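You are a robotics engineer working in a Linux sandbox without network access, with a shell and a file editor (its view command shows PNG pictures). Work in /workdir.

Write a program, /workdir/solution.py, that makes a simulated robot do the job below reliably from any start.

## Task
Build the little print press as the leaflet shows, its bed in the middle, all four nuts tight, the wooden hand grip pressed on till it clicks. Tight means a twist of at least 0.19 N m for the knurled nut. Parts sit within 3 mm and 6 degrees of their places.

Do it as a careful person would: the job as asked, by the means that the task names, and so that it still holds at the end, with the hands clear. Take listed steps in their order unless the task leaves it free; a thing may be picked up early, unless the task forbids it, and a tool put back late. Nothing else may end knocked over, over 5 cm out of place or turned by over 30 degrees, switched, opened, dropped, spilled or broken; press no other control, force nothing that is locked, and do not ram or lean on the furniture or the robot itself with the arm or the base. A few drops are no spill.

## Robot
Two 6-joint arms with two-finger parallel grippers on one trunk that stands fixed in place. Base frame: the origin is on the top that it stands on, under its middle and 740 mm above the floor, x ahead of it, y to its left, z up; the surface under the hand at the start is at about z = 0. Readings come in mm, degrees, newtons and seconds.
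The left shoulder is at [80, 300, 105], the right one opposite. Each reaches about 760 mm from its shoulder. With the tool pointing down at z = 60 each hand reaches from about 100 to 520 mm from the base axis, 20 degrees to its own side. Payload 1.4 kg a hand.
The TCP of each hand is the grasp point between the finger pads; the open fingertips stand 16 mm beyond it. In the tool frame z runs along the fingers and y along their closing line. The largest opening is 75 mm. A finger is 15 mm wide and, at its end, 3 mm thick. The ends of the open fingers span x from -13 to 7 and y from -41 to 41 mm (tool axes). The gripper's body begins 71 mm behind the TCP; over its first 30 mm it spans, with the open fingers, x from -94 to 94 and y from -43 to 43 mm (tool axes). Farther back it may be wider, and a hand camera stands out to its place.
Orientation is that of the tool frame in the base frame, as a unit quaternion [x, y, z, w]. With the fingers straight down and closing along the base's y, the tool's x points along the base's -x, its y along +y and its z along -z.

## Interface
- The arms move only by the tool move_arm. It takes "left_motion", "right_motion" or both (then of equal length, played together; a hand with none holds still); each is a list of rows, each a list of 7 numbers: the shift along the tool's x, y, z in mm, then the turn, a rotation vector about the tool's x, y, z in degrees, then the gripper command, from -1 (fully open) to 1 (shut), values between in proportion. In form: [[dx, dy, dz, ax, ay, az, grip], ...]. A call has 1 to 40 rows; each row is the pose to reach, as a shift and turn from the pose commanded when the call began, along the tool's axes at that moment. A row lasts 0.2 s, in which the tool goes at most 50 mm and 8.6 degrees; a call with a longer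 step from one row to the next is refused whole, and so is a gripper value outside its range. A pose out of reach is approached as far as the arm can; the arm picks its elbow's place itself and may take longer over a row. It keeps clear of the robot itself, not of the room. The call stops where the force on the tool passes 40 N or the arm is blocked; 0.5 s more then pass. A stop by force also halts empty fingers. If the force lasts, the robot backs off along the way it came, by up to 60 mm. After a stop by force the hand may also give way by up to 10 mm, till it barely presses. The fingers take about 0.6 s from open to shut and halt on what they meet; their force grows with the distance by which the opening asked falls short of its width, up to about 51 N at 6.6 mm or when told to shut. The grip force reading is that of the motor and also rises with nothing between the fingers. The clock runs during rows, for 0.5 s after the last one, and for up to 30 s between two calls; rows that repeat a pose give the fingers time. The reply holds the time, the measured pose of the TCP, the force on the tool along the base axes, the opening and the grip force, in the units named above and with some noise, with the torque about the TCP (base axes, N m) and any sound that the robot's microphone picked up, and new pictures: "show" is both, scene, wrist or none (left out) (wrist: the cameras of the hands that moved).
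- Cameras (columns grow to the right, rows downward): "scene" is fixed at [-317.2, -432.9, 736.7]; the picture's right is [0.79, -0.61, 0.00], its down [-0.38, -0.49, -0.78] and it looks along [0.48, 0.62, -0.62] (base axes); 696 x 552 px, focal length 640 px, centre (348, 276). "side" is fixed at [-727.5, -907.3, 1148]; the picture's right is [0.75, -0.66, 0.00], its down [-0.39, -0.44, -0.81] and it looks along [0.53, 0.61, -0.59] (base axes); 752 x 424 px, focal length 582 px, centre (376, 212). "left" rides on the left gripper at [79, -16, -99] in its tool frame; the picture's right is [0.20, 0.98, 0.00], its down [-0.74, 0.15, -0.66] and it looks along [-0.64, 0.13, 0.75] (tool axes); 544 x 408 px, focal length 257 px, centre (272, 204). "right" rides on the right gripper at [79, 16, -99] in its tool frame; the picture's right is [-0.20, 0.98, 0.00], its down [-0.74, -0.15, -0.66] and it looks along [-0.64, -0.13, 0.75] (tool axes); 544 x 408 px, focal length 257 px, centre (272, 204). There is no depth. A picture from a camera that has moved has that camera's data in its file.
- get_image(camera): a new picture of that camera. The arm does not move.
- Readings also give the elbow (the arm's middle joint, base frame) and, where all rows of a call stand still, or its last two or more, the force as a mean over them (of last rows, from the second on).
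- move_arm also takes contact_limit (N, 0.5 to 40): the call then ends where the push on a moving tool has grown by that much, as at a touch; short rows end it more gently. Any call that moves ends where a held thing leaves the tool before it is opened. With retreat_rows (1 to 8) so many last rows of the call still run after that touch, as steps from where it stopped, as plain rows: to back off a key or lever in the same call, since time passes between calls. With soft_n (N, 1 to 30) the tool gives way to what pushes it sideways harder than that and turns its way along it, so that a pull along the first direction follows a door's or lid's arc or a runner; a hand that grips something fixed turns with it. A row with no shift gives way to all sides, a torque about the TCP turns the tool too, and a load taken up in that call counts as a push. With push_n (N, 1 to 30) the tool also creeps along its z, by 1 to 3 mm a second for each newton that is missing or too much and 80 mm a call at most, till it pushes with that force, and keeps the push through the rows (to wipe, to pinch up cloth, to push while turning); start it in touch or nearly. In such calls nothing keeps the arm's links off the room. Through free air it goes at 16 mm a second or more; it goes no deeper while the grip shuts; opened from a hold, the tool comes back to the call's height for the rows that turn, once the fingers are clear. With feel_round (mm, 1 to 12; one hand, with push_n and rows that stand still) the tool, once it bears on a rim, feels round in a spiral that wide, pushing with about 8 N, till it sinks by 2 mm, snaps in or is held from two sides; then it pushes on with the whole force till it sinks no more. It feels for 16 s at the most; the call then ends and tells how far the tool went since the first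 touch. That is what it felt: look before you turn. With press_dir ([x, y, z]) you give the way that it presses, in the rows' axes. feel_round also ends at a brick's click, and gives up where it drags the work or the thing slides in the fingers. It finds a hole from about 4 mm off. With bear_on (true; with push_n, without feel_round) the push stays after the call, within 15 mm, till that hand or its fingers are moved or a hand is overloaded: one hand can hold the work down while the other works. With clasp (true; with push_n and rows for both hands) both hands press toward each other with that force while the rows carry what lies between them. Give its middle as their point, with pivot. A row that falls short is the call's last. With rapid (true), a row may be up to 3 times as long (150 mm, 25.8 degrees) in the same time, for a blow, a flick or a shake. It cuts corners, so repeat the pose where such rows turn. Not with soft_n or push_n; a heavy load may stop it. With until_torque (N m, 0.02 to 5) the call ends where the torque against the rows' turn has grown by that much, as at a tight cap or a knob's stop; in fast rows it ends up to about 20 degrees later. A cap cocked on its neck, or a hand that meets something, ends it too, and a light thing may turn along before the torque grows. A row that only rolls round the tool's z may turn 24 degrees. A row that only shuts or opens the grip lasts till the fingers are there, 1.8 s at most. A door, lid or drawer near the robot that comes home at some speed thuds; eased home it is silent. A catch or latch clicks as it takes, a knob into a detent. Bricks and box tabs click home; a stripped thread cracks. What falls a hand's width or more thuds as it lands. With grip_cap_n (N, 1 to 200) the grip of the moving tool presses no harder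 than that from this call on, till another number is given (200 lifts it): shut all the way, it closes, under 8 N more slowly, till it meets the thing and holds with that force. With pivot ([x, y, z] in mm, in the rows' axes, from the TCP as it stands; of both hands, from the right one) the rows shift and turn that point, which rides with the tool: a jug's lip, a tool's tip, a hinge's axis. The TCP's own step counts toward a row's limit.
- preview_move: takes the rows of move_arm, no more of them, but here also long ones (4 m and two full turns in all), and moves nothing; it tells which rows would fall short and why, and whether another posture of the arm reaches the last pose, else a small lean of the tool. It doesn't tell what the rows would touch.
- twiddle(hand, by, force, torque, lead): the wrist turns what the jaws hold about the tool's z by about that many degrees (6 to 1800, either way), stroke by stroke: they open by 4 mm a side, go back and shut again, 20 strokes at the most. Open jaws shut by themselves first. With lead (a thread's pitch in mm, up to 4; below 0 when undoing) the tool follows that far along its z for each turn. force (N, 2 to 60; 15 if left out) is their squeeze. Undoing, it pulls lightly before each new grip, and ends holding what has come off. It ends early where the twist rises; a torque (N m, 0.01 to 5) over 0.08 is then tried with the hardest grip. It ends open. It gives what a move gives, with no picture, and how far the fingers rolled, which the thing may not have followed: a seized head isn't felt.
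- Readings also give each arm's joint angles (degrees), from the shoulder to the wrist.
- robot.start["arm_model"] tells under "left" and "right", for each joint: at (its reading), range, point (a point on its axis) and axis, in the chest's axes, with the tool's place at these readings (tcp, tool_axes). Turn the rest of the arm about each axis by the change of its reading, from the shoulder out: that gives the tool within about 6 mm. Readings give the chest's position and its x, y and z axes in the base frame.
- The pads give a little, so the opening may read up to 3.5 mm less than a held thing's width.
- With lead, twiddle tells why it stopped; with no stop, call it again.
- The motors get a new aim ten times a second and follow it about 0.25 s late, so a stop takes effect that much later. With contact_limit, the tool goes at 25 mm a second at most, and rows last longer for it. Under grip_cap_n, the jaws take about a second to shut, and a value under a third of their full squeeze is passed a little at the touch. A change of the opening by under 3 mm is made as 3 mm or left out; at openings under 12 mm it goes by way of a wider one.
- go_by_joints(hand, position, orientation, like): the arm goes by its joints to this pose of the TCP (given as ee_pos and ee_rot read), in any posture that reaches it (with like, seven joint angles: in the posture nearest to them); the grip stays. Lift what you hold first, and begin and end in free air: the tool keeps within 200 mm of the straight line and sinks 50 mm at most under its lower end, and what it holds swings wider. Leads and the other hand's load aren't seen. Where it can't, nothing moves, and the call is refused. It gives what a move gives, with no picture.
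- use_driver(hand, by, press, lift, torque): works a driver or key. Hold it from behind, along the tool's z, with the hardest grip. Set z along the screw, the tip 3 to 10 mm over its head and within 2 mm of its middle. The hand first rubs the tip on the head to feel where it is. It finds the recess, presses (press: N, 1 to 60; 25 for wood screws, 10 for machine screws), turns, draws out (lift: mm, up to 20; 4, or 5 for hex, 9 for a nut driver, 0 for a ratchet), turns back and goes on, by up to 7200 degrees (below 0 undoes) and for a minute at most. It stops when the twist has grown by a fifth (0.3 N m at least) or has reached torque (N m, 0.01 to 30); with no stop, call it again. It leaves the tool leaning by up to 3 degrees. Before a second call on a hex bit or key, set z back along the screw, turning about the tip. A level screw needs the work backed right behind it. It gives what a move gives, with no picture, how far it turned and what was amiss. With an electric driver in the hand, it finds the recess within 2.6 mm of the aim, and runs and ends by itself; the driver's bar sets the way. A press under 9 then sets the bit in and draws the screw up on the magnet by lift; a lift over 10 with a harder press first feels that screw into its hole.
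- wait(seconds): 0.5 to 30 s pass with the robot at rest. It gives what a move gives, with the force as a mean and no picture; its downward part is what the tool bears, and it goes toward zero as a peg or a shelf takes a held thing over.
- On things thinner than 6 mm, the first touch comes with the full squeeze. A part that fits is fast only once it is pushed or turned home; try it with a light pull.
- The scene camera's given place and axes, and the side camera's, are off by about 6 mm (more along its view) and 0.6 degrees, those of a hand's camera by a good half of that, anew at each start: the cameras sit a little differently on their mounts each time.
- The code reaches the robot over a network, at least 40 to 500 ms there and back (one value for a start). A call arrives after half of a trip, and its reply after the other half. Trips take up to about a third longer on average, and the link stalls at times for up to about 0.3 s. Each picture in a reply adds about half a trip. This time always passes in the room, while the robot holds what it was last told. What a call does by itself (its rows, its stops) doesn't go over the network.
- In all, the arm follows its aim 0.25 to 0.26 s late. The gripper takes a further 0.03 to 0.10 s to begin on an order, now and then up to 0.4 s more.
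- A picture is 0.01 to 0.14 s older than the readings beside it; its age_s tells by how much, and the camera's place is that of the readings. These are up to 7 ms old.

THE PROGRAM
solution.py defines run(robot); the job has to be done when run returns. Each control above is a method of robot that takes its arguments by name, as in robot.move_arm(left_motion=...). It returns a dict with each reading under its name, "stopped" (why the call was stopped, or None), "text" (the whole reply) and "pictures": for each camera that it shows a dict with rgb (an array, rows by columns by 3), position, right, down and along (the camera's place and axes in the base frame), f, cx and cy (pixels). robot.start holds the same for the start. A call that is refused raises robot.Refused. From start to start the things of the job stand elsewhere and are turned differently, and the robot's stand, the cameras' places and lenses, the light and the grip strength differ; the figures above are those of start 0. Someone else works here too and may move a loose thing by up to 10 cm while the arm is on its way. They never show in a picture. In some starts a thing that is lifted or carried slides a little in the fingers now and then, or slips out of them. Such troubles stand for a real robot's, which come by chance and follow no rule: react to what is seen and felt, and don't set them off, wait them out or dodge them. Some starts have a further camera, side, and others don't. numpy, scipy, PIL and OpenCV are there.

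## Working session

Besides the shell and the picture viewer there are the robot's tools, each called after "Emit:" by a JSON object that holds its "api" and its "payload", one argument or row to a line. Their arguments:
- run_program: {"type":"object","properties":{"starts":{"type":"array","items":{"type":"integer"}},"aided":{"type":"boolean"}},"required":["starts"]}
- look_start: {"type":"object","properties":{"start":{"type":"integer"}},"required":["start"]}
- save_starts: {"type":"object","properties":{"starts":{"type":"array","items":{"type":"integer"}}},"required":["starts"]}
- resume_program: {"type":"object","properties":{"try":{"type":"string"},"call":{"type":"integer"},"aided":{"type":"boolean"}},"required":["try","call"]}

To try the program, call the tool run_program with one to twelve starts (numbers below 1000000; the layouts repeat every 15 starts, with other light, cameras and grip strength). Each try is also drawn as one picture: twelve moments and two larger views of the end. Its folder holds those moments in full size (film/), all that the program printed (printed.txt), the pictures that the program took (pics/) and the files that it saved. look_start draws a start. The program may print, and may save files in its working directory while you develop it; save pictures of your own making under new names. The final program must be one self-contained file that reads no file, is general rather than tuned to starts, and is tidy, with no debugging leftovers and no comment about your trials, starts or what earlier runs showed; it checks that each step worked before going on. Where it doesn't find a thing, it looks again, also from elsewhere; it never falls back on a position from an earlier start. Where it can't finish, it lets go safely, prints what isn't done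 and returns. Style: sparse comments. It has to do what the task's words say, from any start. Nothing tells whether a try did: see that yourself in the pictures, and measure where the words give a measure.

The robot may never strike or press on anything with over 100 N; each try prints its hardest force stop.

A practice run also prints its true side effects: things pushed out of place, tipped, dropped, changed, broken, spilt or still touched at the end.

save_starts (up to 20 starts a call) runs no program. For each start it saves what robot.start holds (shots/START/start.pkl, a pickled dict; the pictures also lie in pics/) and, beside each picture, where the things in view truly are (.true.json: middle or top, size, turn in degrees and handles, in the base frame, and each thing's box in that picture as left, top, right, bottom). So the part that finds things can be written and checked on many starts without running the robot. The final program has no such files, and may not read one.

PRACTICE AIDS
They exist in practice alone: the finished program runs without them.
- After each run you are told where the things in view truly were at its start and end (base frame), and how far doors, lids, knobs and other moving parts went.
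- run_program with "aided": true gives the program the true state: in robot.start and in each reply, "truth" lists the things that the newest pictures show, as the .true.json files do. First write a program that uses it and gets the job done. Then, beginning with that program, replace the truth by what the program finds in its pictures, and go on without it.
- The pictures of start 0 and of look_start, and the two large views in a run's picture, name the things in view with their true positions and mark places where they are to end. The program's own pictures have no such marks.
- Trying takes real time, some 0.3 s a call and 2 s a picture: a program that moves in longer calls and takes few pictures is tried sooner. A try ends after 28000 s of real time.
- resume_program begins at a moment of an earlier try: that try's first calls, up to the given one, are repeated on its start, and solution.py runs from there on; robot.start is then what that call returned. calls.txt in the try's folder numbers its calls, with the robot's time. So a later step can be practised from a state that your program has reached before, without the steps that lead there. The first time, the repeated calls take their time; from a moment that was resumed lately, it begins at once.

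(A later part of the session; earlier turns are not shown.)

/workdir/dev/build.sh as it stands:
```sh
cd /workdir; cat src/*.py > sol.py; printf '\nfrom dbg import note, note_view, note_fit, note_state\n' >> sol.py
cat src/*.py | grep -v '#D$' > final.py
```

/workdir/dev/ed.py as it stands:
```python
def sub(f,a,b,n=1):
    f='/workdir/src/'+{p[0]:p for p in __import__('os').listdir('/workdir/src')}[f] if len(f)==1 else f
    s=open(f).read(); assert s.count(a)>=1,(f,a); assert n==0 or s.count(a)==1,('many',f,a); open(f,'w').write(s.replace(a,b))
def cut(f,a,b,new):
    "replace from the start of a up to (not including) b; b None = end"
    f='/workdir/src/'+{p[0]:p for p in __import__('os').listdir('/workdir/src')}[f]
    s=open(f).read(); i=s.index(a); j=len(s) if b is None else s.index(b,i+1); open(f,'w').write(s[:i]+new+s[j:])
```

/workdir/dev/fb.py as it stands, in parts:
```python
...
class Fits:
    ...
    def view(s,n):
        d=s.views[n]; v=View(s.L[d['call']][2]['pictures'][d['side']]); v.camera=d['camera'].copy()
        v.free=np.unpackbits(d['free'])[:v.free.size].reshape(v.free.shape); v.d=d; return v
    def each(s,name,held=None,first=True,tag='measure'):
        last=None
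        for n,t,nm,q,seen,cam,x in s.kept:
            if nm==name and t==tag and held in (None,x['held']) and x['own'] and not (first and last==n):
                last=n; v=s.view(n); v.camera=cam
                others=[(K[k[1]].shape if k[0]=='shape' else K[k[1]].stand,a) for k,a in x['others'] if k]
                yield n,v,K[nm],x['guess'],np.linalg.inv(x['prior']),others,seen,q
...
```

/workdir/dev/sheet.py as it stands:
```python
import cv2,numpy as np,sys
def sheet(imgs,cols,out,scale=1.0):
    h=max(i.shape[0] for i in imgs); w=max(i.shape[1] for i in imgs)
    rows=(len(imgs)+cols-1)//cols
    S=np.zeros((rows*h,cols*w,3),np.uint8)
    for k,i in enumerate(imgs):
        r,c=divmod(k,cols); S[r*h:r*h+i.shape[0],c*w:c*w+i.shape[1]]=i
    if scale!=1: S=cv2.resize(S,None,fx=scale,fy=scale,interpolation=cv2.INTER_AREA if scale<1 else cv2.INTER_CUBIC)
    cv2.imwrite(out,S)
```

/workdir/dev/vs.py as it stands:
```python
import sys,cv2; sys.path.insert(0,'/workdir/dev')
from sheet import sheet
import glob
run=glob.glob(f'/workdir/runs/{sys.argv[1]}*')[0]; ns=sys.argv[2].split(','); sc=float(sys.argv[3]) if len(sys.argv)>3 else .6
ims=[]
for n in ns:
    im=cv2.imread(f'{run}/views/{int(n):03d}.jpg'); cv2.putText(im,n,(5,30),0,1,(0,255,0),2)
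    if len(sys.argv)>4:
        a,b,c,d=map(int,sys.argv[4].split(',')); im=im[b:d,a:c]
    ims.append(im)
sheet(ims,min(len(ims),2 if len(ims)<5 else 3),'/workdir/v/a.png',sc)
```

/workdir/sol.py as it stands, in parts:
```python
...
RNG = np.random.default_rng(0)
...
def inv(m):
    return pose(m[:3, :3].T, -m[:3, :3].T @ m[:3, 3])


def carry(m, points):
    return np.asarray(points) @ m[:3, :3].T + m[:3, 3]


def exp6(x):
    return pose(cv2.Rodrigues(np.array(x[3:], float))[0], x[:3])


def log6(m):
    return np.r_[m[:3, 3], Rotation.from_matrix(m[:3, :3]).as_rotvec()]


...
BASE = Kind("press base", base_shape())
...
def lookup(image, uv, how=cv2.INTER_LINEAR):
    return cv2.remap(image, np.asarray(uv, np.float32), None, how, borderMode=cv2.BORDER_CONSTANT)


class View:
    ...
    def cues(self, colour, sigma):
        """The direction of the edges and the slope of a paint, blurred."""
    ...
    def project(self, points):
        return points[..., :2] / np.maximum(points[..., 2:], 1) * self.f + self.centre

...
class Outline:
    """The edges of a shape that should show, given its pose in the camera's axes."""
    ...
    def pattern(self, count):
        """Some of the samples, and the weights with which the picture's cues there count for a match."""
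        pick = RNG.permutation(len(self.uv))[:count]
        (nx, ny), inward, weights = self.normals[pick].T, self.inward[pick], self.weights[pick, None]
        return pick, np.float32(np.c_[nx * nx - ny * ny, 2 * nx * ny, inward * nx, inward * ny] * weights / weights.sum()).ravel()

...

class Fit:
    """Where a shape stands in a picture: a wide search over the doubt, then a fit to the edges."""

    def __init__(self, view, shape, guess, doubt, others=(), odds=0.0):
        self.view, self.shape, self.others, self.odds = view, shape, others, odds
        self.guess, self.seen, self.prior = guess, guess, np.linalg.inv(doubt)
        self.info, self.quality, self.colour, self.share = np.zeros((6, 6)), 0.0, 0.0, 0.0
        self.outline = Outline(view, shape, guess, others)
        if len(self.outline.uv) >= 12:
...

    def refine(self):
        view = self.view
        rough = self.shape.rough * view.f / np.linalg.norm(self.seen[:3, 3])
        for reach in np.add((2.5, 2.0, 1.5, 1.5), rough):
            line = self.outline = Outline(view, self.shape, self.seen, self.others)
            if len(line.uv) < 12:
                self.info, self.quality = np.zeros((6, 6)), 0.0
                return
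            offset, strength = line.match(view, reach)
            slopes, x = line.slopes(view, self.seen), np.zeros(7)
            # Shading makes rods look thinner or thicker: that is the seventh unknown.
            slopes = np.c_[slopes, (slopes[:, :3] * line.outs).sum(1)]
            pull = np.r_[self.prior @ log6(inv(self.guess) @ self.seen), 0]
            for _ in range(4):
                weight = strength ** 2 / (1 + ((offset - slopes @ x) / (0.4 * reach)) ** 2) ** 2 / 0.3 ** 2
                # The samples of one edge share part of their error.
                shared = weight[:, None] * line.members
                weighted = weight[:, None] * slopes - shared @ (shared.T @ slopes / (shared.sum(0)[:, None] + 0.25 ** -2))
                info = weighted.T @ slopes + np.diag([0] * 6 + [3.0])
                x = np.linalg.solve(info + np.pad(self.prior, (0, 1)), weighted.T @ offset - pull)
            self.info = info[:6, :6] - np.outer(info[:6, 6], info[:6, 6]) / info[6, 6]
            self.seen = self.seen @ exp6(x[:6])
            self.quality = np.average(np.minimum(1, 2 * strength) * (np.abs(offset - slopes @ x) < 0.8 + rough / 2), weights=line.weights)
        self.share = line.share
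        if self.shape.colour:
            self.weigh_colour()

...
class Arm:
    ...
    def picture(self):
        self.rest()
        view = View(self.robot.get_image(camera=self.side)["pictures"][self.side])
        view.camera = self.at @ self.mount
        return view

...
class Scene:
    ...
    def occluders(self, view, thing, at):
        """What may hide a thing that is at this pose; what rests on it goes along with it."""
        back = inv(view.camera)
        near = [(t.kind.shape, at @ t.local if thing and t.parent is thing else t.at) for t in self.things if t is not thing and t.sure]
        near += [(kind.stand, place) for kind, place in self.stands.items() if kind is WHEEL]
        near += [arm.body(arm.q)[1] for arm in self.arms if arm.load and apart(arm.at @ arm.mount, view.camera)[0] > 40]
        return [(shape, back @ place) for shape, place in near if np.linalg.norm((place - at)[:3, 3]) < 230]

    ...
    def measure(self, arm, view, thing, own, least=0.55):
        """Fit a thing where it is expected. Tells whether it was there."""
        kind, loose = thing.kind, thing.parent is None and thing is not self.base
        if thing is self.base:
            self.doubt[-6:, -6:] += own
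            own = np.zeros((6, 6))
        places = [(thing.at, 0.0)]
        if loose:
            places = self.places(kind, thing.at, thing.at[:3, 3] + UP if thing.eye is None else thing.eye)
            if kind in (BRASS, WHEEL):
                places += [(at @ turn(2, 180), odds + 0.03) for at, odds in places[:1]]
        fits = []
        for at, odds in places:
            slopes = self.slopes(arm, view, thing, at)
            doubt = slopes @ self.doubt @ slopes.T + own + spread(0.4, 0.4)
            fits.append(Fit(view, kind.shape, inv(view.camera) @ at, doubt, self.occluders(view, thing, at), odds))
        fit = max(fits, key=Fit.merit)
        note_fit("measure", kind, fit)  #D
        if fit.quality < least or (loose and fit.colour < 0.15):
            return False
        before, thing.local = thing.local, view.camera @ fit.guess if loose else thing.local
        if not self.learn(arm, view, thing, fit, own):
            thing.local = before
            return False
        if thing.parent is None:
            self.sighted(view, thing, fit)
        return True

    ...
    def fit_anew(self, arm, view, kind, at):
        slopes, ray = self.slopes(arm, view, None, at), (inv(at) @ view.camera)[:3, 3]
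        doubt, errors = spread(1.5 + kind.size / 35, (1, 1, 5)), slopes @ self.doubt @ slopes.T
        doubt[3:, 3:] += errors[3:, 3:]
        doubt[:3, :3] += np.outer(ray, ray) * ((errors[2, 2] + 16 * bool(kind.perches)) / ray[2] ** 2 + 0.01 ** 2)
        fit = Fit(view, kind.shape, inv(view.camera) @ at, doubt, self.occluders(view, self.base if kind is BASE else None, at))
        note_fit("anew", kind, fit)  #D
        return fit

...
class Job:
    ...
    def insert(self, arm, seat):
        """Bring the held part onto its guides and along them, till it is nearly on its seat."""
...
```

View /workdir/v/a.png

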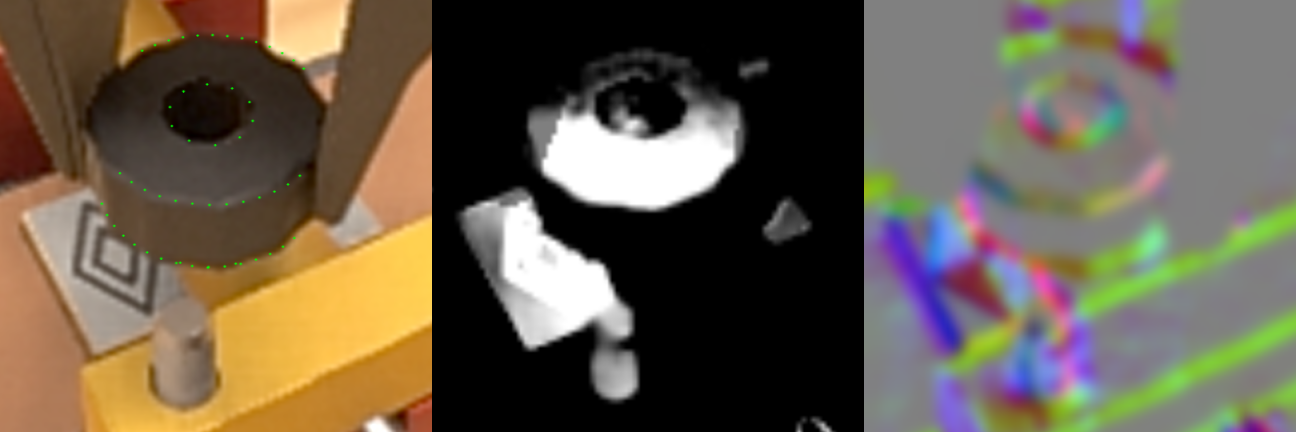

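```bash
cd /workdir && awk -F'[][ ]' '$2>=293 && $2<=334' runs/025_start48/out.txt | grep -v "anew\|stop\|press base" | cut -c1-130
```

```text
[293 485] view 55 left tcp [332.57  65.8  140.08] gap 74.80 q [ -25.    6.   12.   64.  -20. -115.]
[293 485]    measure bed q 0.98 c 0.92 s 0.86 [328.2  33.3  44.7] yaw 87.0 far 215
[293 485]    learn bed d [-0.56  0.41  0.72] [ 0.69 -0.2   0.22] strain 0.8
[293 485] inspect bed True [-0.53  0.38  0.62] [0.53 0.54 0.77]
[293 485] PLAN lino block left cost 2.57 from [140.95 131.55  -0.  ] to [328.66  33.8   49.  ] grip [-2.59  0.   21.9 ] 15.00 True
[297 498] view 56 left tcp [145.66 150.87  91.58] gap 74.80 q [-60. -25.  41.  64. -10.  41.]
[297 498]    measure lino block q 0.98 c 0.98 s 1.00 [143.7 128.7  -0.2] yaw 77.4 far 207
[297 498]    learn lino block d [-2.19 -3.33 -0.23] [-0.27  0.28  0.38] strain 1.1
[302 505] GRIP lino block gap 34.80 off [0.33 0.45 0.7 ]
[306 512] view 57 left tcp [329.46  36.85 147.14] gap 34.80 q [-44.  21. -17.  76. -11.  46.]
[306 512]    measure bed q 1.00 c 1.00 s 0.45 [328.3  33.8  44.7] yaw 86.8 far 205
[306 512]    learn bed d [0.28 0.15 0.58] [-0.12  0.22 -0.12] strain 0.7
[306 512]    measure lino block q 0.94 c 0.75 s 0.66 [328.7  33.6 126.2] yaw -93.1 far 140
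[306 512]    learn lino block d [-0.61 -0.1   0.94] [ 0.17  0.26 -0.31] strain 0.8
[309 516] view 58 left tcp [328.58  37.28  79.56] gap 34.80 q [-44.  21.  -1.  60. -11.  47.]
[309 516]    measure bed q 0.99 c 0.97 s 0.39 [328.3  33.8  44.7] yaw 86.8 far 151
[309 516]    learn bed d [0.14 0.14 0.55] [ 0.35  0.16 -0.04] strain 2.3
[309 516]    measure lino block q 0.88 c 0.68 s 0.66 [328.1  34.   58.5] yaw -93.1 far 141
[309 516]    learn lino block d [ 0.71  0.17 -0.64] [-0.26 -0.31 -0.22] strain 0.9
[315 522] peck lino block miss 0.72 dist 0.69 aim -1.50 [ 0.4 -0.2  2.2]
[318 524] view 59 left tcp [328.62  36.09  70.59] gap 34.80 q [-44.  21.   1.  58. -11.  47.]
[318 524]    measure bed q 0.96 c 0.97 s 0.36 [328.6  33.3  46. ] yaw 87.0 far 144
[318 524]    learn bed d [-0.3  -0.21  2.19] [-0.12  0.01  0.17] strain 27.7
[318 524]    measure lino block q 0.93 c 0.62 s 0.45 [327.9  33.8  51.3] yaw -93.6 far 140
[318 524]    learn lino block d [-0.75 -0.2   0.24] [-0.68 -0.45 -0.35] strain 1.5
[318 524] down lino block 2.35 [0.76 0.89 2.72] [0.1 0.  1.6]
[321 526] view 60 left tcp [328.96  33.96  77.  ] gap 34.80 q [-45.  21.  -0.  59. -10.  46.]
[321 526]    measure bed q 0.99 c 0.97 s 0.43 [328.1  33.5  45.5] yaw 86.9 far 147
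[321 526]    learn bed d [0.59 0.44 1.66] [-0.11 -0.24  0.18] strain 15.9
[321 526]    measure lino block q 0.84 c 0.65 s 0.67 [329.4  31.8  55.6] yaw -93.3 far 141
[321 526]    learn lino block d [ 0.74  0.07 -0.47] [-0.13 -0.28 -0.28] strain 0.5
[323 529] peck lino block miss 0.47 dist 2.79 aim -1.50 [ 0.1 -0.7  0.3]
[326 531] view 61 left tcp [328.09  35.79  77.38] gap 34.80 q [-45.  21.  -0.  60. -10.  46.]
[326 531]    measure bed q 0.99 c 0.96 s 0.41 [328.2  33.2  46.1] yaw 86.9 far 149
[326 531]    learn bed d [ 0.32 -0.08  2.31] [-0.23 -0.05 -0.03] strain 28.2
[326 531]    measure lino block q 0.80 c 0.64 s 0.66 [328.2  33.3  56.7] yaw -93.0 far 141
[326 531]    learn lino block d [-0.08 -0.08  0.19] [-0.05  0.15  0.02] strain 0.1
[332 536] peck lino block miss 0.47 dist 2.47 aim -1.50 [ 1.9 -1.4  0.1]
```

```bash
cd /workdir && awk -F'[][ ]' '$2>=306 && $2<=350' runs/025_start48/out.txt | grep "press base\|view" | cut -c1-130; python dev/vs.py 025_start48 58,59,61,63 0.75 150,100,1000,816
```

```text
[306 512] view 57 left tcp [329.46  36.85 147.14] gap 34.80 q [-44.  21. -17.  76. -11.  46.]
[306 512]    measure press base q 0.95 c 0.47 s 0.42 [329.1  35.2   0.6] yaw -3.2 far 244
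[306 512]    learn press base d [0.72 1.43 0.77] [-0.06  0.09  0.09] strain 1.0
[309 516] view 58 left tcp [328.58  37.28  79.56] gap 34.80 q [-44.  21.  -1.  60. -11.  47.]
[309 516]    measure press base q 0.91 c 0.57 s 0.35 [328.9  34.4  -0.1] yaw -3.3 far 186
[309 516]    learn press base d [0.47 0.45 0.02] [ 0.01 -0.04 -0.06] strain 0.3
[318 524] view 59 left tcp [328.62  36.09  70.59] gap 34.80 q [-44.  21.   1.  58. -11.  47.]
[318 524]    measure press base q 0.79 c 0.55 s 0.28 [329.   34.1  -2.3] yaw -3.2 far 180
[318 524]    learn press base d [ 0.5   0.09 -2.2 ] [ 0.09 -0.12  0.08] strain 10.1
[321 526] view 60 left tcp [328.96  33.96  77.  ] gap 34.80 q [-45.  21.  -0.  59. -10.  46.]
[321 526]    measure press base q 0.77 c 0.60 s 0.36 [328.3  33.1  -0.4] yaw -3.9 far 183
[321 526]    learn press base d [-0.36 -0.95 -0.09] [-0.13 -0.12 -0.59] strain 5.5
[326 531] view 61 left tcp [328.09  35.79  77.38] gap 34.80 q [-45.  21.  -0.  60. -10.  46.]
[326 531]    measure press base q 0.75 c 0.59 s 0.35 [328.3  33.9  -1. ] yaw -3.3 far 185
[326 531]    learn press base d [-0.35 -0.12 -0.77] [0.06 0.13 0.25] strain 3.1
[335 538] view 62 left tcp [329.25  35.05  77.54] gap 34.80 q [-44.  21.  -1.  60. -10.  47.]
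[335 538]    measure press base q 0.79 c 0.51 s 0.31 [329.5  34.9  -1.1] yaw -3.2 far 184
[335 538]    learn press base d [ 0.98  0.99 -0.82] [-0.1   0.18  0.22] strain 7.7
[340 543] view 63 left tcp [331.34  34.69  77.04] gap 34.80 q [-44.  21.  -0.  59. -11.  47.]
[340 543]    measure press base q 0.74 c 0.43 s 0.31 [329.   34.4  -0.7] yaw -3.2 far 182
[340 543]    learn press base d [ 0.21  0.21 -0.41] [0.1  0.02 0.13] strain 0.8
[348 549] view 64 left tcp [327.75  35.47  76.54] gap 34.80 q [-45.  21.  -0.  60. -10.  46.]
[348 549]    measure press base q 0.79 c 0.58 s 0.35 [328.   33.2  -0.1] yaw -3.9 far 184
[348 549]    learn press base d [-0.64 -1.16  0.21] [ 0.02 -0.22 -0.62] strain 7.0
```

View /workdir/v/a.png

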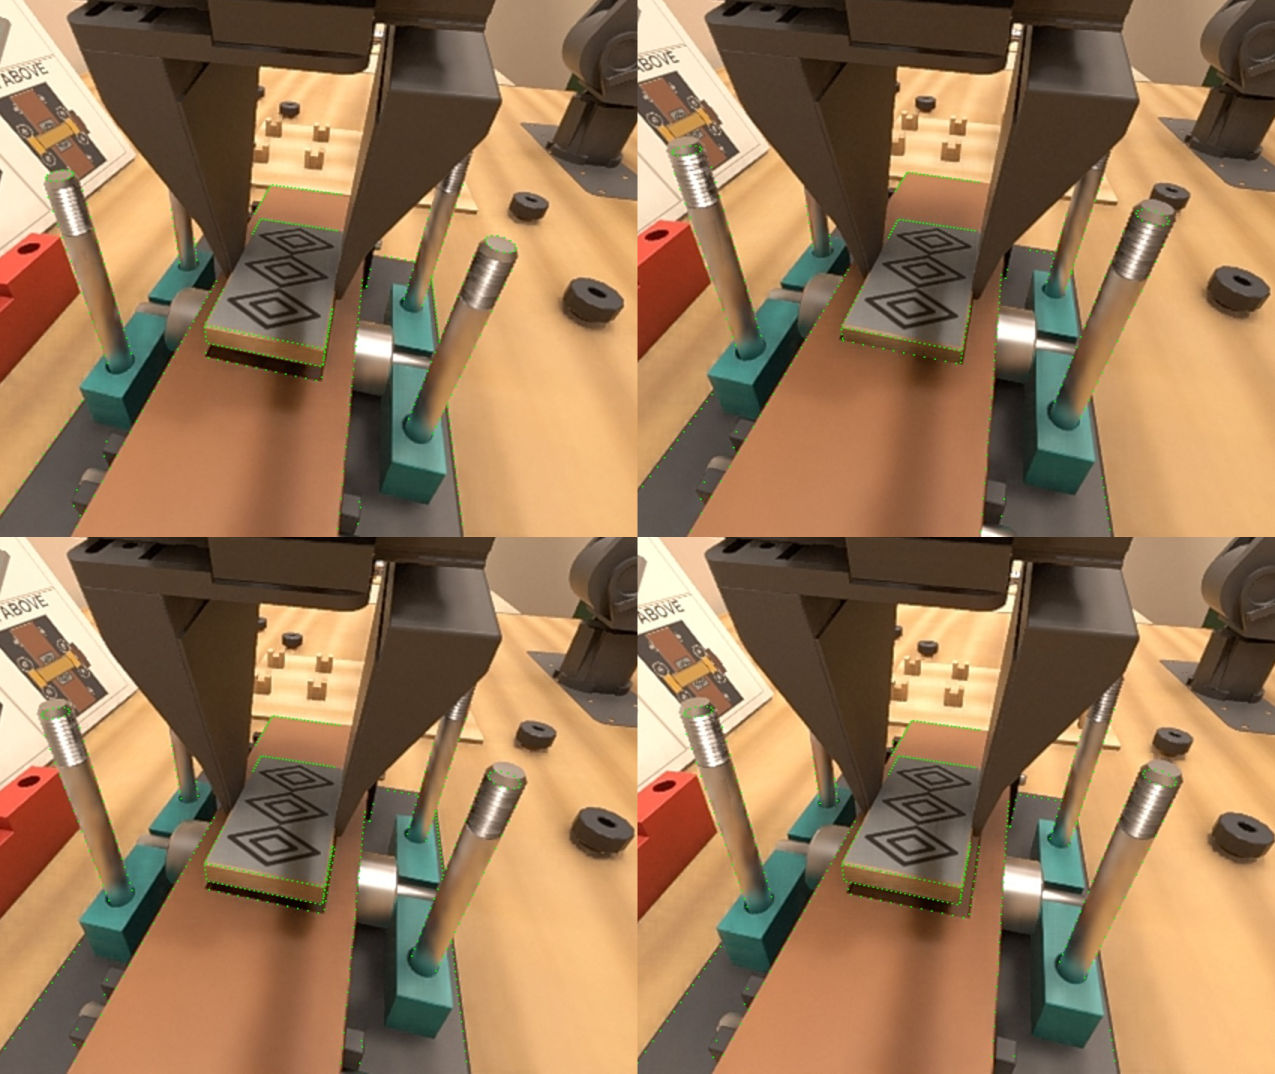

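```bash
cd /workdir && cp -r src src_025 && cat dev/ed.py && python - <<'E'
import sys; sys.path.insert(0,'dev')
from ed import *
cut('c','class Fit:','    def refine(self):','''def search_pose(view, shape, line, guess, doubt, tried):
    """The pose within the doubt at which an outline matches best, away from those tried before."""
    slopes, prior = line.slopes(view, guess), np.linalg.inv(doubt)
    gain = slopes.T @ slopes / len(slopes)
    pick, weights = line.pattern(170)
    points = line.points[pick]
    tries = RNG.multivariate_normal(np.zeros(6), doubt * 1.5, 1600)
    tries[0] = 0
    sigma = np.clip(np.sqrt(np.trace(gain @ doubt)) / 3, 1.2, 6)
    while True:
        rot = guess[:3, :3] @ Rotation.from_rotvec(tries[:, 3:]).as_matrix()
        uv = view.project(points @ rot.transpose(0, 2, 1) + carry(guess, tries[:, :3])[:, None])
        score = lookup(view.cues(shape.colour, sigma), uv).reshape(len(tries), -1) @ weights
        score -= 0.005 * ((tries @ prior) * tries).sum(1)
        for other in tried:
            score -= np.abs((tries - log6(inv(guess) @ other)) @ slopes[pick].T).max(1) < 3 + sigma
        best = tries[np.argsort(-score)[:24]]
        if sigma < 0.9:
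            return guess @ exp6(best[0])
        near = np.linalg.inv(prior * 2 + gain * 3 / sigma ** 2)
        tries = np.vstack([best, np.repeat(best, 28, 0) + RNG.multivariate_normal(np.zeros(6), near, 24 * 28)])
        sigma *= 0.7


def locate(view, shape, guess, doubt, others, odds=0.0, rounds=3):
    """Where a shape stands in a picture: the best of the fits from the guess and from searches round it."""
    line, fits = Outline(view, shape, guess, others), [Fit(view, shape, guess, doubt, others, odds, guess)]
    for _ in range(rounds if len(line.uv) >= 12 else 0):
        if max(fit.quality for fit in fits) < 0.93 or len(fits) == 1:
            start = search_pose(view, shape, line, guess, doubt, [fit.seen for fit in fits[1:]])
            fits.append(Fit(view, shape, guess, doubt, others, odds, start))
    return max(fits, key=Fit.merit)


class Fit:
    """A shape's pose in the camera's axes, drawn from a start to the nearest edges of a picture."""

    def __init__(self, view, shape, guess, doubt, others, odds, start):
        self.view, self.shape, self.others, self.odds = view, shape, others, odds
        self.guess, self.seen, self.prior = guess, start, np.linalg.inv(doubt)
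        self.info, self.quality, self.colour, self.share = np.zeros((6, 6)), 0.0, 0.0, 0.0
        self.refine()

''')
sub('f','fits.append(Fit(view, kind.shape,','fits.append(locate(view, kind.shape,')
sub('f','fit = Fit(view, kind.shape, inv(view.camera) @ at, doubt, self.occluders(view, self.base if kind is BASE else None, at))','fit = locate(view, kind.shape, inv(view.camera) @ at, doubt, self.occluders(view, self.base if kind is BASE else None, at), rounds=1)')
E
sh dev/build.sh; grep -n "def merit" -A4 src/c_vision.py | head -3
cat > /tmp/t.py <<'E'
import sys,time; sys.path[:0]=['/workdir/dev']
from fb import *
import sol
F=Fits(sys.argv[1])
for name,held in (('nut',True),('hand grip',True),('press base',None)):
  t0=time.time(); c=0; qs=[]
  for n,v,k,g,D,o,seen,q in F.each(name,held):
    f=locate(v,k.shape,g,D,o); c+=1; qs.append((q,f.quality)); d=log6(inv(seen)@f.seen)[:3]
    if np.linalg.norm(d)>1.3 or f.quality<.72: print(name,n,'q %.2f -> %.2f c %.2f'%(q,f.quality,f.colour),d.round(1))
  print(name,c,np.mean(qs,0),(time.time()-t0)/c)
E
export OMP_NUM_THREADS=1; python /tmp/t.py 025_start47 > /tmp/a & python /tmp/t.py 025_start48 >/tmp/b; wait; cat /tmp/a /tmp/b
```

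```text
def sub(f,a,b,n=1):
    f='/workdir/src/'+{p[0]:p for p in __import__('os').listdir('/workdir/src')}[f] if len(f)==1 else f
    s=open(f).read(); assert s.count(a)>=1,(f,a); assert n==0 or s.count(a)==1,('many',f,a); open(f,'w').write(s.replace(a,b))
def cut(f,a,b,new):
    "replace from the start of a up to (not including) b; b None = end"
    f='/workdir/src/'+{p[0]:p for p in __import__('os').listdir('/workdir/src')}[f]
    s=open(f).read(); i=s.index(a); j=len(s) if b is None else s.index(b,i+1); open(f,'w').write(s[:i]+new+s[j:])
226:    def merit(self):
227-        away = log6(inv(self.guess) @ self.seen)
228-        return self.quality + 0.3 * self.colour - 0.006 * away @ self.prior @ away - self.odds
nut 93 q 0.87 -> 0.91 c 0.71 [ 1.2 -0.2 -1.2]
nut 104 q 0.81 -> 0.83 c 0.61 [ 1.4 -0.2 -1. ]
nut 117 q 0.80 -> 0.85 c 0.38 [-1.9  0.2  1.2]
nut 12 [0.86 0.87] 0.17168229818344116
hand grip 129 q 0.81 -> 0.79 c 0.80 [ 1.2  1.  -4.3]
hand grip 139 q 0.81 -> 0.85 c 0.69 [ 0.7 -0.1 -1.1]
hand grip 15 [0.87 0.88] 0.19950520197550456
press base 126 q 0.74 -> 1.00 c 0.97 [-0.1 -1.2 -2.2]
press base 145 q 0.83 -> 0.84 c 0.99 [ 0.5 -0.  -2.3]
press base 116 [0.89 0.9 ] 0.3621284406760643
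nut 114 q 0.63 -> 0.95 c -0.22 [-7.2 -1.3 -1.3]
nut 115 q 0.56 -> 0.96 c 0.10 [-6.  -1.4 -2.6]
nut 116 q 0.55 -> 0.56 c 0.62 [ 0.2 -0.  -0.2]
nut 117 q 0.52 -> 0.54 c 0.61 [-0.1  0.   0.2]
nut 118 q 0.61 -> 0.90 c -0.08 [-6.4 -2.2 -1.6]
nut 119 q 0.57 -> 0.62 c 0.62 [-0.1 -0.2  0.8]
nut 120 q 0.63 -> 0.65 c 0.62 [ 0. -0.  0.]
nut 121 q 0.55 -> 0.57 c 0.61 [ 0.1  0.  -0.1]
nut 122 q 0.59 -> 0.59 c 0.59 [ 0. -0. -0.]
nut 123 q 0.61 -> 0.63 c 0.62 [-0.2  0.   0.1]
nut 124 q 0.62 -> 0.60 c 0.61 [ 0.5  0.1 -0.1]
nut 125 q 0.60 -> 0.61 c 0.63 [-0. -0.  0.]
nut 126 q 0.53 -> 0.55 c 0.59 [ 0. -0. -0.]
nut 127 q 0.54 -> 0.56 c 0.61 [ 0.3 -0.2 -0.1]
nut 128 q 0.62 -> 0.62 c 0.63 [ 0.1 -0.   0. ]
nut 129 q 0.64 -> 0.63 c 0.38 [ 0.3  0.1 -0.3]
nut 143 q 0.95 -> 0.96 c 0.18 [ 2.3 -0.  -1.6]
nut 146 q 0.93 -> 0.89 c 0.03 [ 1.5  0.2 -1.1]
nut 150 q 0.87 -> 0.89 c 0.09 [ 1.3 -0.  -1. ]
nut 161 q 0.51 -> 0.96 c -0.23 [-5.2 -0.9 -2.9]
nut 162 q 0.51 -> 0.85 c -0.03 [-7.1 -0.7 -1.4]
nut 163 q 0.51 -> 0.87 c -0.04 [-7.  -0.2 -2.2]
nut 164 q 0.54 -> 0.93 c 0.09 [-6.7 -0.3 -2.4]
nut 165 q 0.54 -> 0.91 c 0.02 [-7.5 -0.5 -1. ]
nut 166 q 0.51 -> 0.91 c 0.02 [-6.7 -0.7 -1.9]
nut 167 q 0.50 -> 0.95 c 0.08 [-6.6 -0.5 -2.2]
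nut 168 q 0.46 -> 0.92 c 0.08 [-5.9 -1.6 -2.2]
nut 169 q 0.56 -> 0.86 c -0.03 [-7.6 -0.9 -0.6]
nut 170 q 0.48 -> 0.53 c 0.58 [ 0.6 -1.4  0.5]
nut 171 q 0.53 -> 0.85 c -0.04 [-7.4 -1.7 -1. ]
nut 172 q 0.50 -> 0.59 c 0.60 [ 1.  -0.  -0.7]
nut 173 q 0.59 -> 0.59 c 0.59 [-0.2  0.   0.2]
nut 174 q 0.51 -> 0.54 c 0.58 [-0.  -0.1  1.2]
nut 175 q 0.53 -> 0.54 c 0.59 [-0.1 -0.1  0.1]
nut 176 q 0.50 -> 0.85 c 0.26 [-7.7 -1.8 -0.5]
nut 178 q 0.62 -> 0.95 c -0.28 [-6.  -0.9 -2.6]
nut 179 q 0.56 -> 0.89 c 0.11 [-4.3 -1.  -3.7]
nut 180 q 0.51 -> 0.88 c -0.04 [-5.1 -1.5 -2.7]
nut 181 q 0.35 -> 0.46 c 0.57 [ 1.7 -0.8 -0.7]
nut 56 [0.67 0.79] 0.2164296465260642
hand grip 3 [0.91 0.91] 0.2423079013824463
press base 59 q 0.79 -> 0.92 c 0.49 [-0.1 -0.   2.4]
press base 60 q 0.77 -> 0.94 c 0.61 [-0.3  0.3  1.6]
press base 61 q 0.75 -> 0.95 c 0.64 [-0.1  0.   2.4]
press base 62 q 0.79 -> 0.94 c 0.54 [-0.1  0.1  2.3]
press base 63 q 0.74 -> 0.95 c 0.58 [-0.1  0.   2.4]
press base 64 q 0.79 -> 0.94 c 0.62 [-0.3  0.1  1.9]
press base 65 q 0.76 -> 0.96 c 0.62 [-0.1 -0.   2.3]
press base 66 q 0.78 -> 0.93 c 0.62 [-0.1  0.   2.4]
press base 67 q 0.78 -> 0.95 c 0.59 [-0.3  0.   2.1]
press base 68 q 0.75 -> 0.95 c 0.60 [-0.2  0.   2. ]
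press base 69 q 0.76 -> 0.91 c 0.52 [-0.3 -0.   2. ]
press base 70 q 0.77 -> 0.94 c 0.61 [-0.3  0.1  1.9]
press base 71 q 0.72 -> 0.94 c 0.60 [-0.1  0.1  2.4]
press base 72 q 0.80 -> 0.94 c 0.63 [-0.3  0.2  1.8]
press base 81 q 0.72 -> 0.93 c 0.58 [-0.2  0.   2.1]
press base 98 q 0.72 -> 0.72 c 0.39 [-0.  0. -0.]
press base 172 [0.89 0.91] 0.38609484461850896
```

```bash
cd /workdir && awk -F'[][ ]' '$2>=754 && $2<=862' runs/025_start47/out.txt | grep "learn\|view\|peck\|down" | sed 's/ gap.*//' | cut -c1-100; python dev/vs.py 025_start47 126,127,128,129,130,132 0.62 200,100,900,700
```

```text
[754 1331] view 124 left tcp [371.72  56.29 142.46]
[754 1331]    learn press base d [-0.95 -0.4  -0.45] [-0.18  0.2  -0.01] strain 0.6
[754 1331]    learn nut d [0.61 0.04 0.52] [ 0.04 -0.12  0.03] strain 0.3
[758 1341] view 125 right tcp [ 239.97 -393.96  109.31]
[758 1341]    learn hand grip d [ -7.38 -12.1    2.73] [-0.13  0.19 -1.46] strain 11.3
[765 1352] view 126 right tcp [ 361.16 -114.84   78.84]
[765 1352]    learn press base d [1.14 1.77 2.25] [-0.09  0.27 -0.05] strain 4.0
[765 1352]    learn hand grip d [-1.35 -0.01  0.76] [0.   0.16 0.39] strain 0.9
[768 1356] view 127 right tcp [359.9  -95.41  80.05]
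[768 1356]    learn press base d [ 1.59  0.17 -1.38] [-0.53 -0.6   0.23] strain 10.7
[768 1356]    learn hand grip d [-0.58 -0.06  0.89] [-0.   -0.67  0.31] strain 0.6
[771 1360] peck hand grip miss 0.24 dist 14.45 aim 10 [-1.9 -0.5 -1.1]
[774 1362] view 128 right tcp [361.73 -97.13  76.96]
[774 1362]    learn press base d [-1.21 -1.23  0.39] [-0.24 -0.13 -0.34] strain 4.4
[774 1362]    learn hand grip d [-0.2  0.   0.5] [-0.   -0.09  0.12] strain 0.1
[777 1366] peck hand grip miss 0.54 dist 10.81 aim 10 [-1.1 -1.2 -1.5]
[781 1369] view 129 right tcp [356.44 -76.7   78.76]
[781 1369]    learn press base d [ 1.7   1.05 -0.48] [ 0.   -0.15  0.25] strain 3.6
[781 1369]    learn hand grip d [-1.56 -1.19  5.46] [ 0.   -2.09  0.72] strain 19.5
[781 1369] down hand grip -0.09 [0.09 1.58 7.54] [-1.  -1.1 -0.7]
[784 1372] view 130 right tcp [360.03 -96.57  74.02]
[784 1372]    learn press base d [-1.45 -0.87 -0.11] [-0.06  0.21 -0.19] strain 1.9
[784 1372]    learn hand grip d [ 1.9   0.82 -4.36] [-0.1   0.06 -1.  ] strain 15.6
[790 1379] peck hand grip miss 0.75 dist 13.04 aim 10 [-1.4 -2.2 -0.5]
[793 1381] view 131 right tcp [359.79 -99.22  74.28]
[793 1381]    learn press base d [ 0.35 -0.02  0.61] [-0.38 -0.35 -0.09] strain 1.4
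[793 1381]    learn hand grip d [ 0.4  -0.01 -0.9 ] [ 0.    0.15 -0.08] strain 0.2
[796 1385] peck hand grip miss 0.27 dist 12.63 aim 10 [-0.1 -0.4  0.1]
[801 1390] view 132 right tcp [357.46 -88.78  76.04]
[801 1390]    learn press base d [ 2.8   1.32 -0.21] [-0.16 -0.14  0.48] strain 10.6
[801 1390]    learn hand grip d [-0.14  0.17  0.24] [-0.01 -0.06  0.07] strain 0.2
[801 1390] down hand grip 15.24 [15.24  0.28  0.2 ] [-0.6 -4.3 -0.4]
[804 1392] view 133 right tcp [359.2  -96.76  76.43]
[804 1392]    learn press base d [-2.3  -1.18  0.19] [-0.23  0.04 -0.32] strain 7.4
[804 1392]    learn hand grip d [ 0.02 -0.12 -0.06] [ 0.01  0.16 -0.13] strain 0.2
[810 1399] peck hand grip miss 1.39 dist 14.50 aim 10 [-0.6 -0.2  0.2]
[813 1401] view 134 right tcp [360.   -97.17  75.93]
[813 1401]    learn press base d [-0.1  -0.28  0.23] [-0.02 -0.07 -0.1 ] strain 0.3
[813 1401]    learn hand grip d [ 0.2  -0.1  -0.45] [0.   0.05 0.01] strain 0.1
[817 1406] peck hand grip miss 0.24 dist 12.75 aim 10 [-0.6 -3.5  0.6]
[822 1410] view 135 right tcp [356.82 -88.57  74.8 ]
[822 1410]    learn press base d [ 3.06  2.13 -0.21] [0.   0.03 0.52] strain 14.0
[822 1410]    learn hand grip d [-0.19  0.22  0.35] [-0.01 -0.23  0.05] strain 0.4
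[822 1410] down hand grip 15.27 [15.27  0.02  1.55] [ 1.  -4.8  0.8]
[825 1412] view 136 right tcp [358.56 -96.77  75.07]
[825 1412]    learn press base d [-2.4  -1.6   0.26] [-0.11 -0.06 -0.32] strain 7.8
[825 1412]    learn hand grip d [ 0.11 -0.26 -0.17] [0.01 0.24 0.04] strain 0.6
[830 1418] peck hand grip miss 0.50 dist 13.29 aim 10 [ 0.  -3.   0.1]
[833 1421] view 137 right tcp [358.67 -98.97  74.27]
[833 1421]    learn press base d [-0.19 -0.23 -0.03] [-0.15 -0.15 -0.17] strain 0.7
[833 1421]    learn hand grip d [ 0.23  0.   -0.49] [-0.   -0.06 -0.04] strain 0.1
[839 1427] peck hand grip miss 0.57 dist 12.87 aim 10 [ 0.3 -2.6  0.2]
[844 1431] view 138 right tcp [358.49 -88.59  74.  ]
[844 1431]    learn press base d [3.06 1.64 0.24] [-0.14  0.01  0.5 ] strain 12.1
[844 1431]    learn hand grip d [-0.3   0.4   0.44] [-0.01 -0.04  0.03] strain 1.3
[844 1431] down hand grip 15.39 [15.39  1.78  2.96] [ 2.4 -3.6  0.8]
[847 1434] view 139 right tcp [357.38 -97.38  75.98]
[847 1434]    learn press base d [-2.49 -1.44 -0.11] [-0.13 -0.   -0.47] strain 8.9
[847 1434]    learn hand grip d [-0.22 -0.03  0.58] [-0.   -0.16 -0.29] strain 0.3
[852 1439] peck hand grip miss 0.58 dist 11.87 aim 10 [-1.3 -2.8 -1. ]
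[856 1443] view 140 right tcp [355.51 -77.31  77.46]
[856 1443]    learn press base d [ 1.82  1.09 -0.4 ] [0.16 0.05 0.36] strain 4.6
[856 1443]    learn hand grip d [-0.49  0.1   0.94] [-0.    0.11  0.39] strain 0.4
[856 1443] down hand grip 2.30 [2.3  0.33 2.11] [-1.4 -0.4 -1.4]
[861 1449] view 141 right tcp [355.82 -85.2  128.34]
[861 1449]    learn press base d [-0.05 -0.49  0.61] [-0.49 -0.03  0.14] strain 0.6
[861 1449]    learn hand grip d [1.31 0.3  1.17] [-0.    1.47 -0.09] strain 2.7
```

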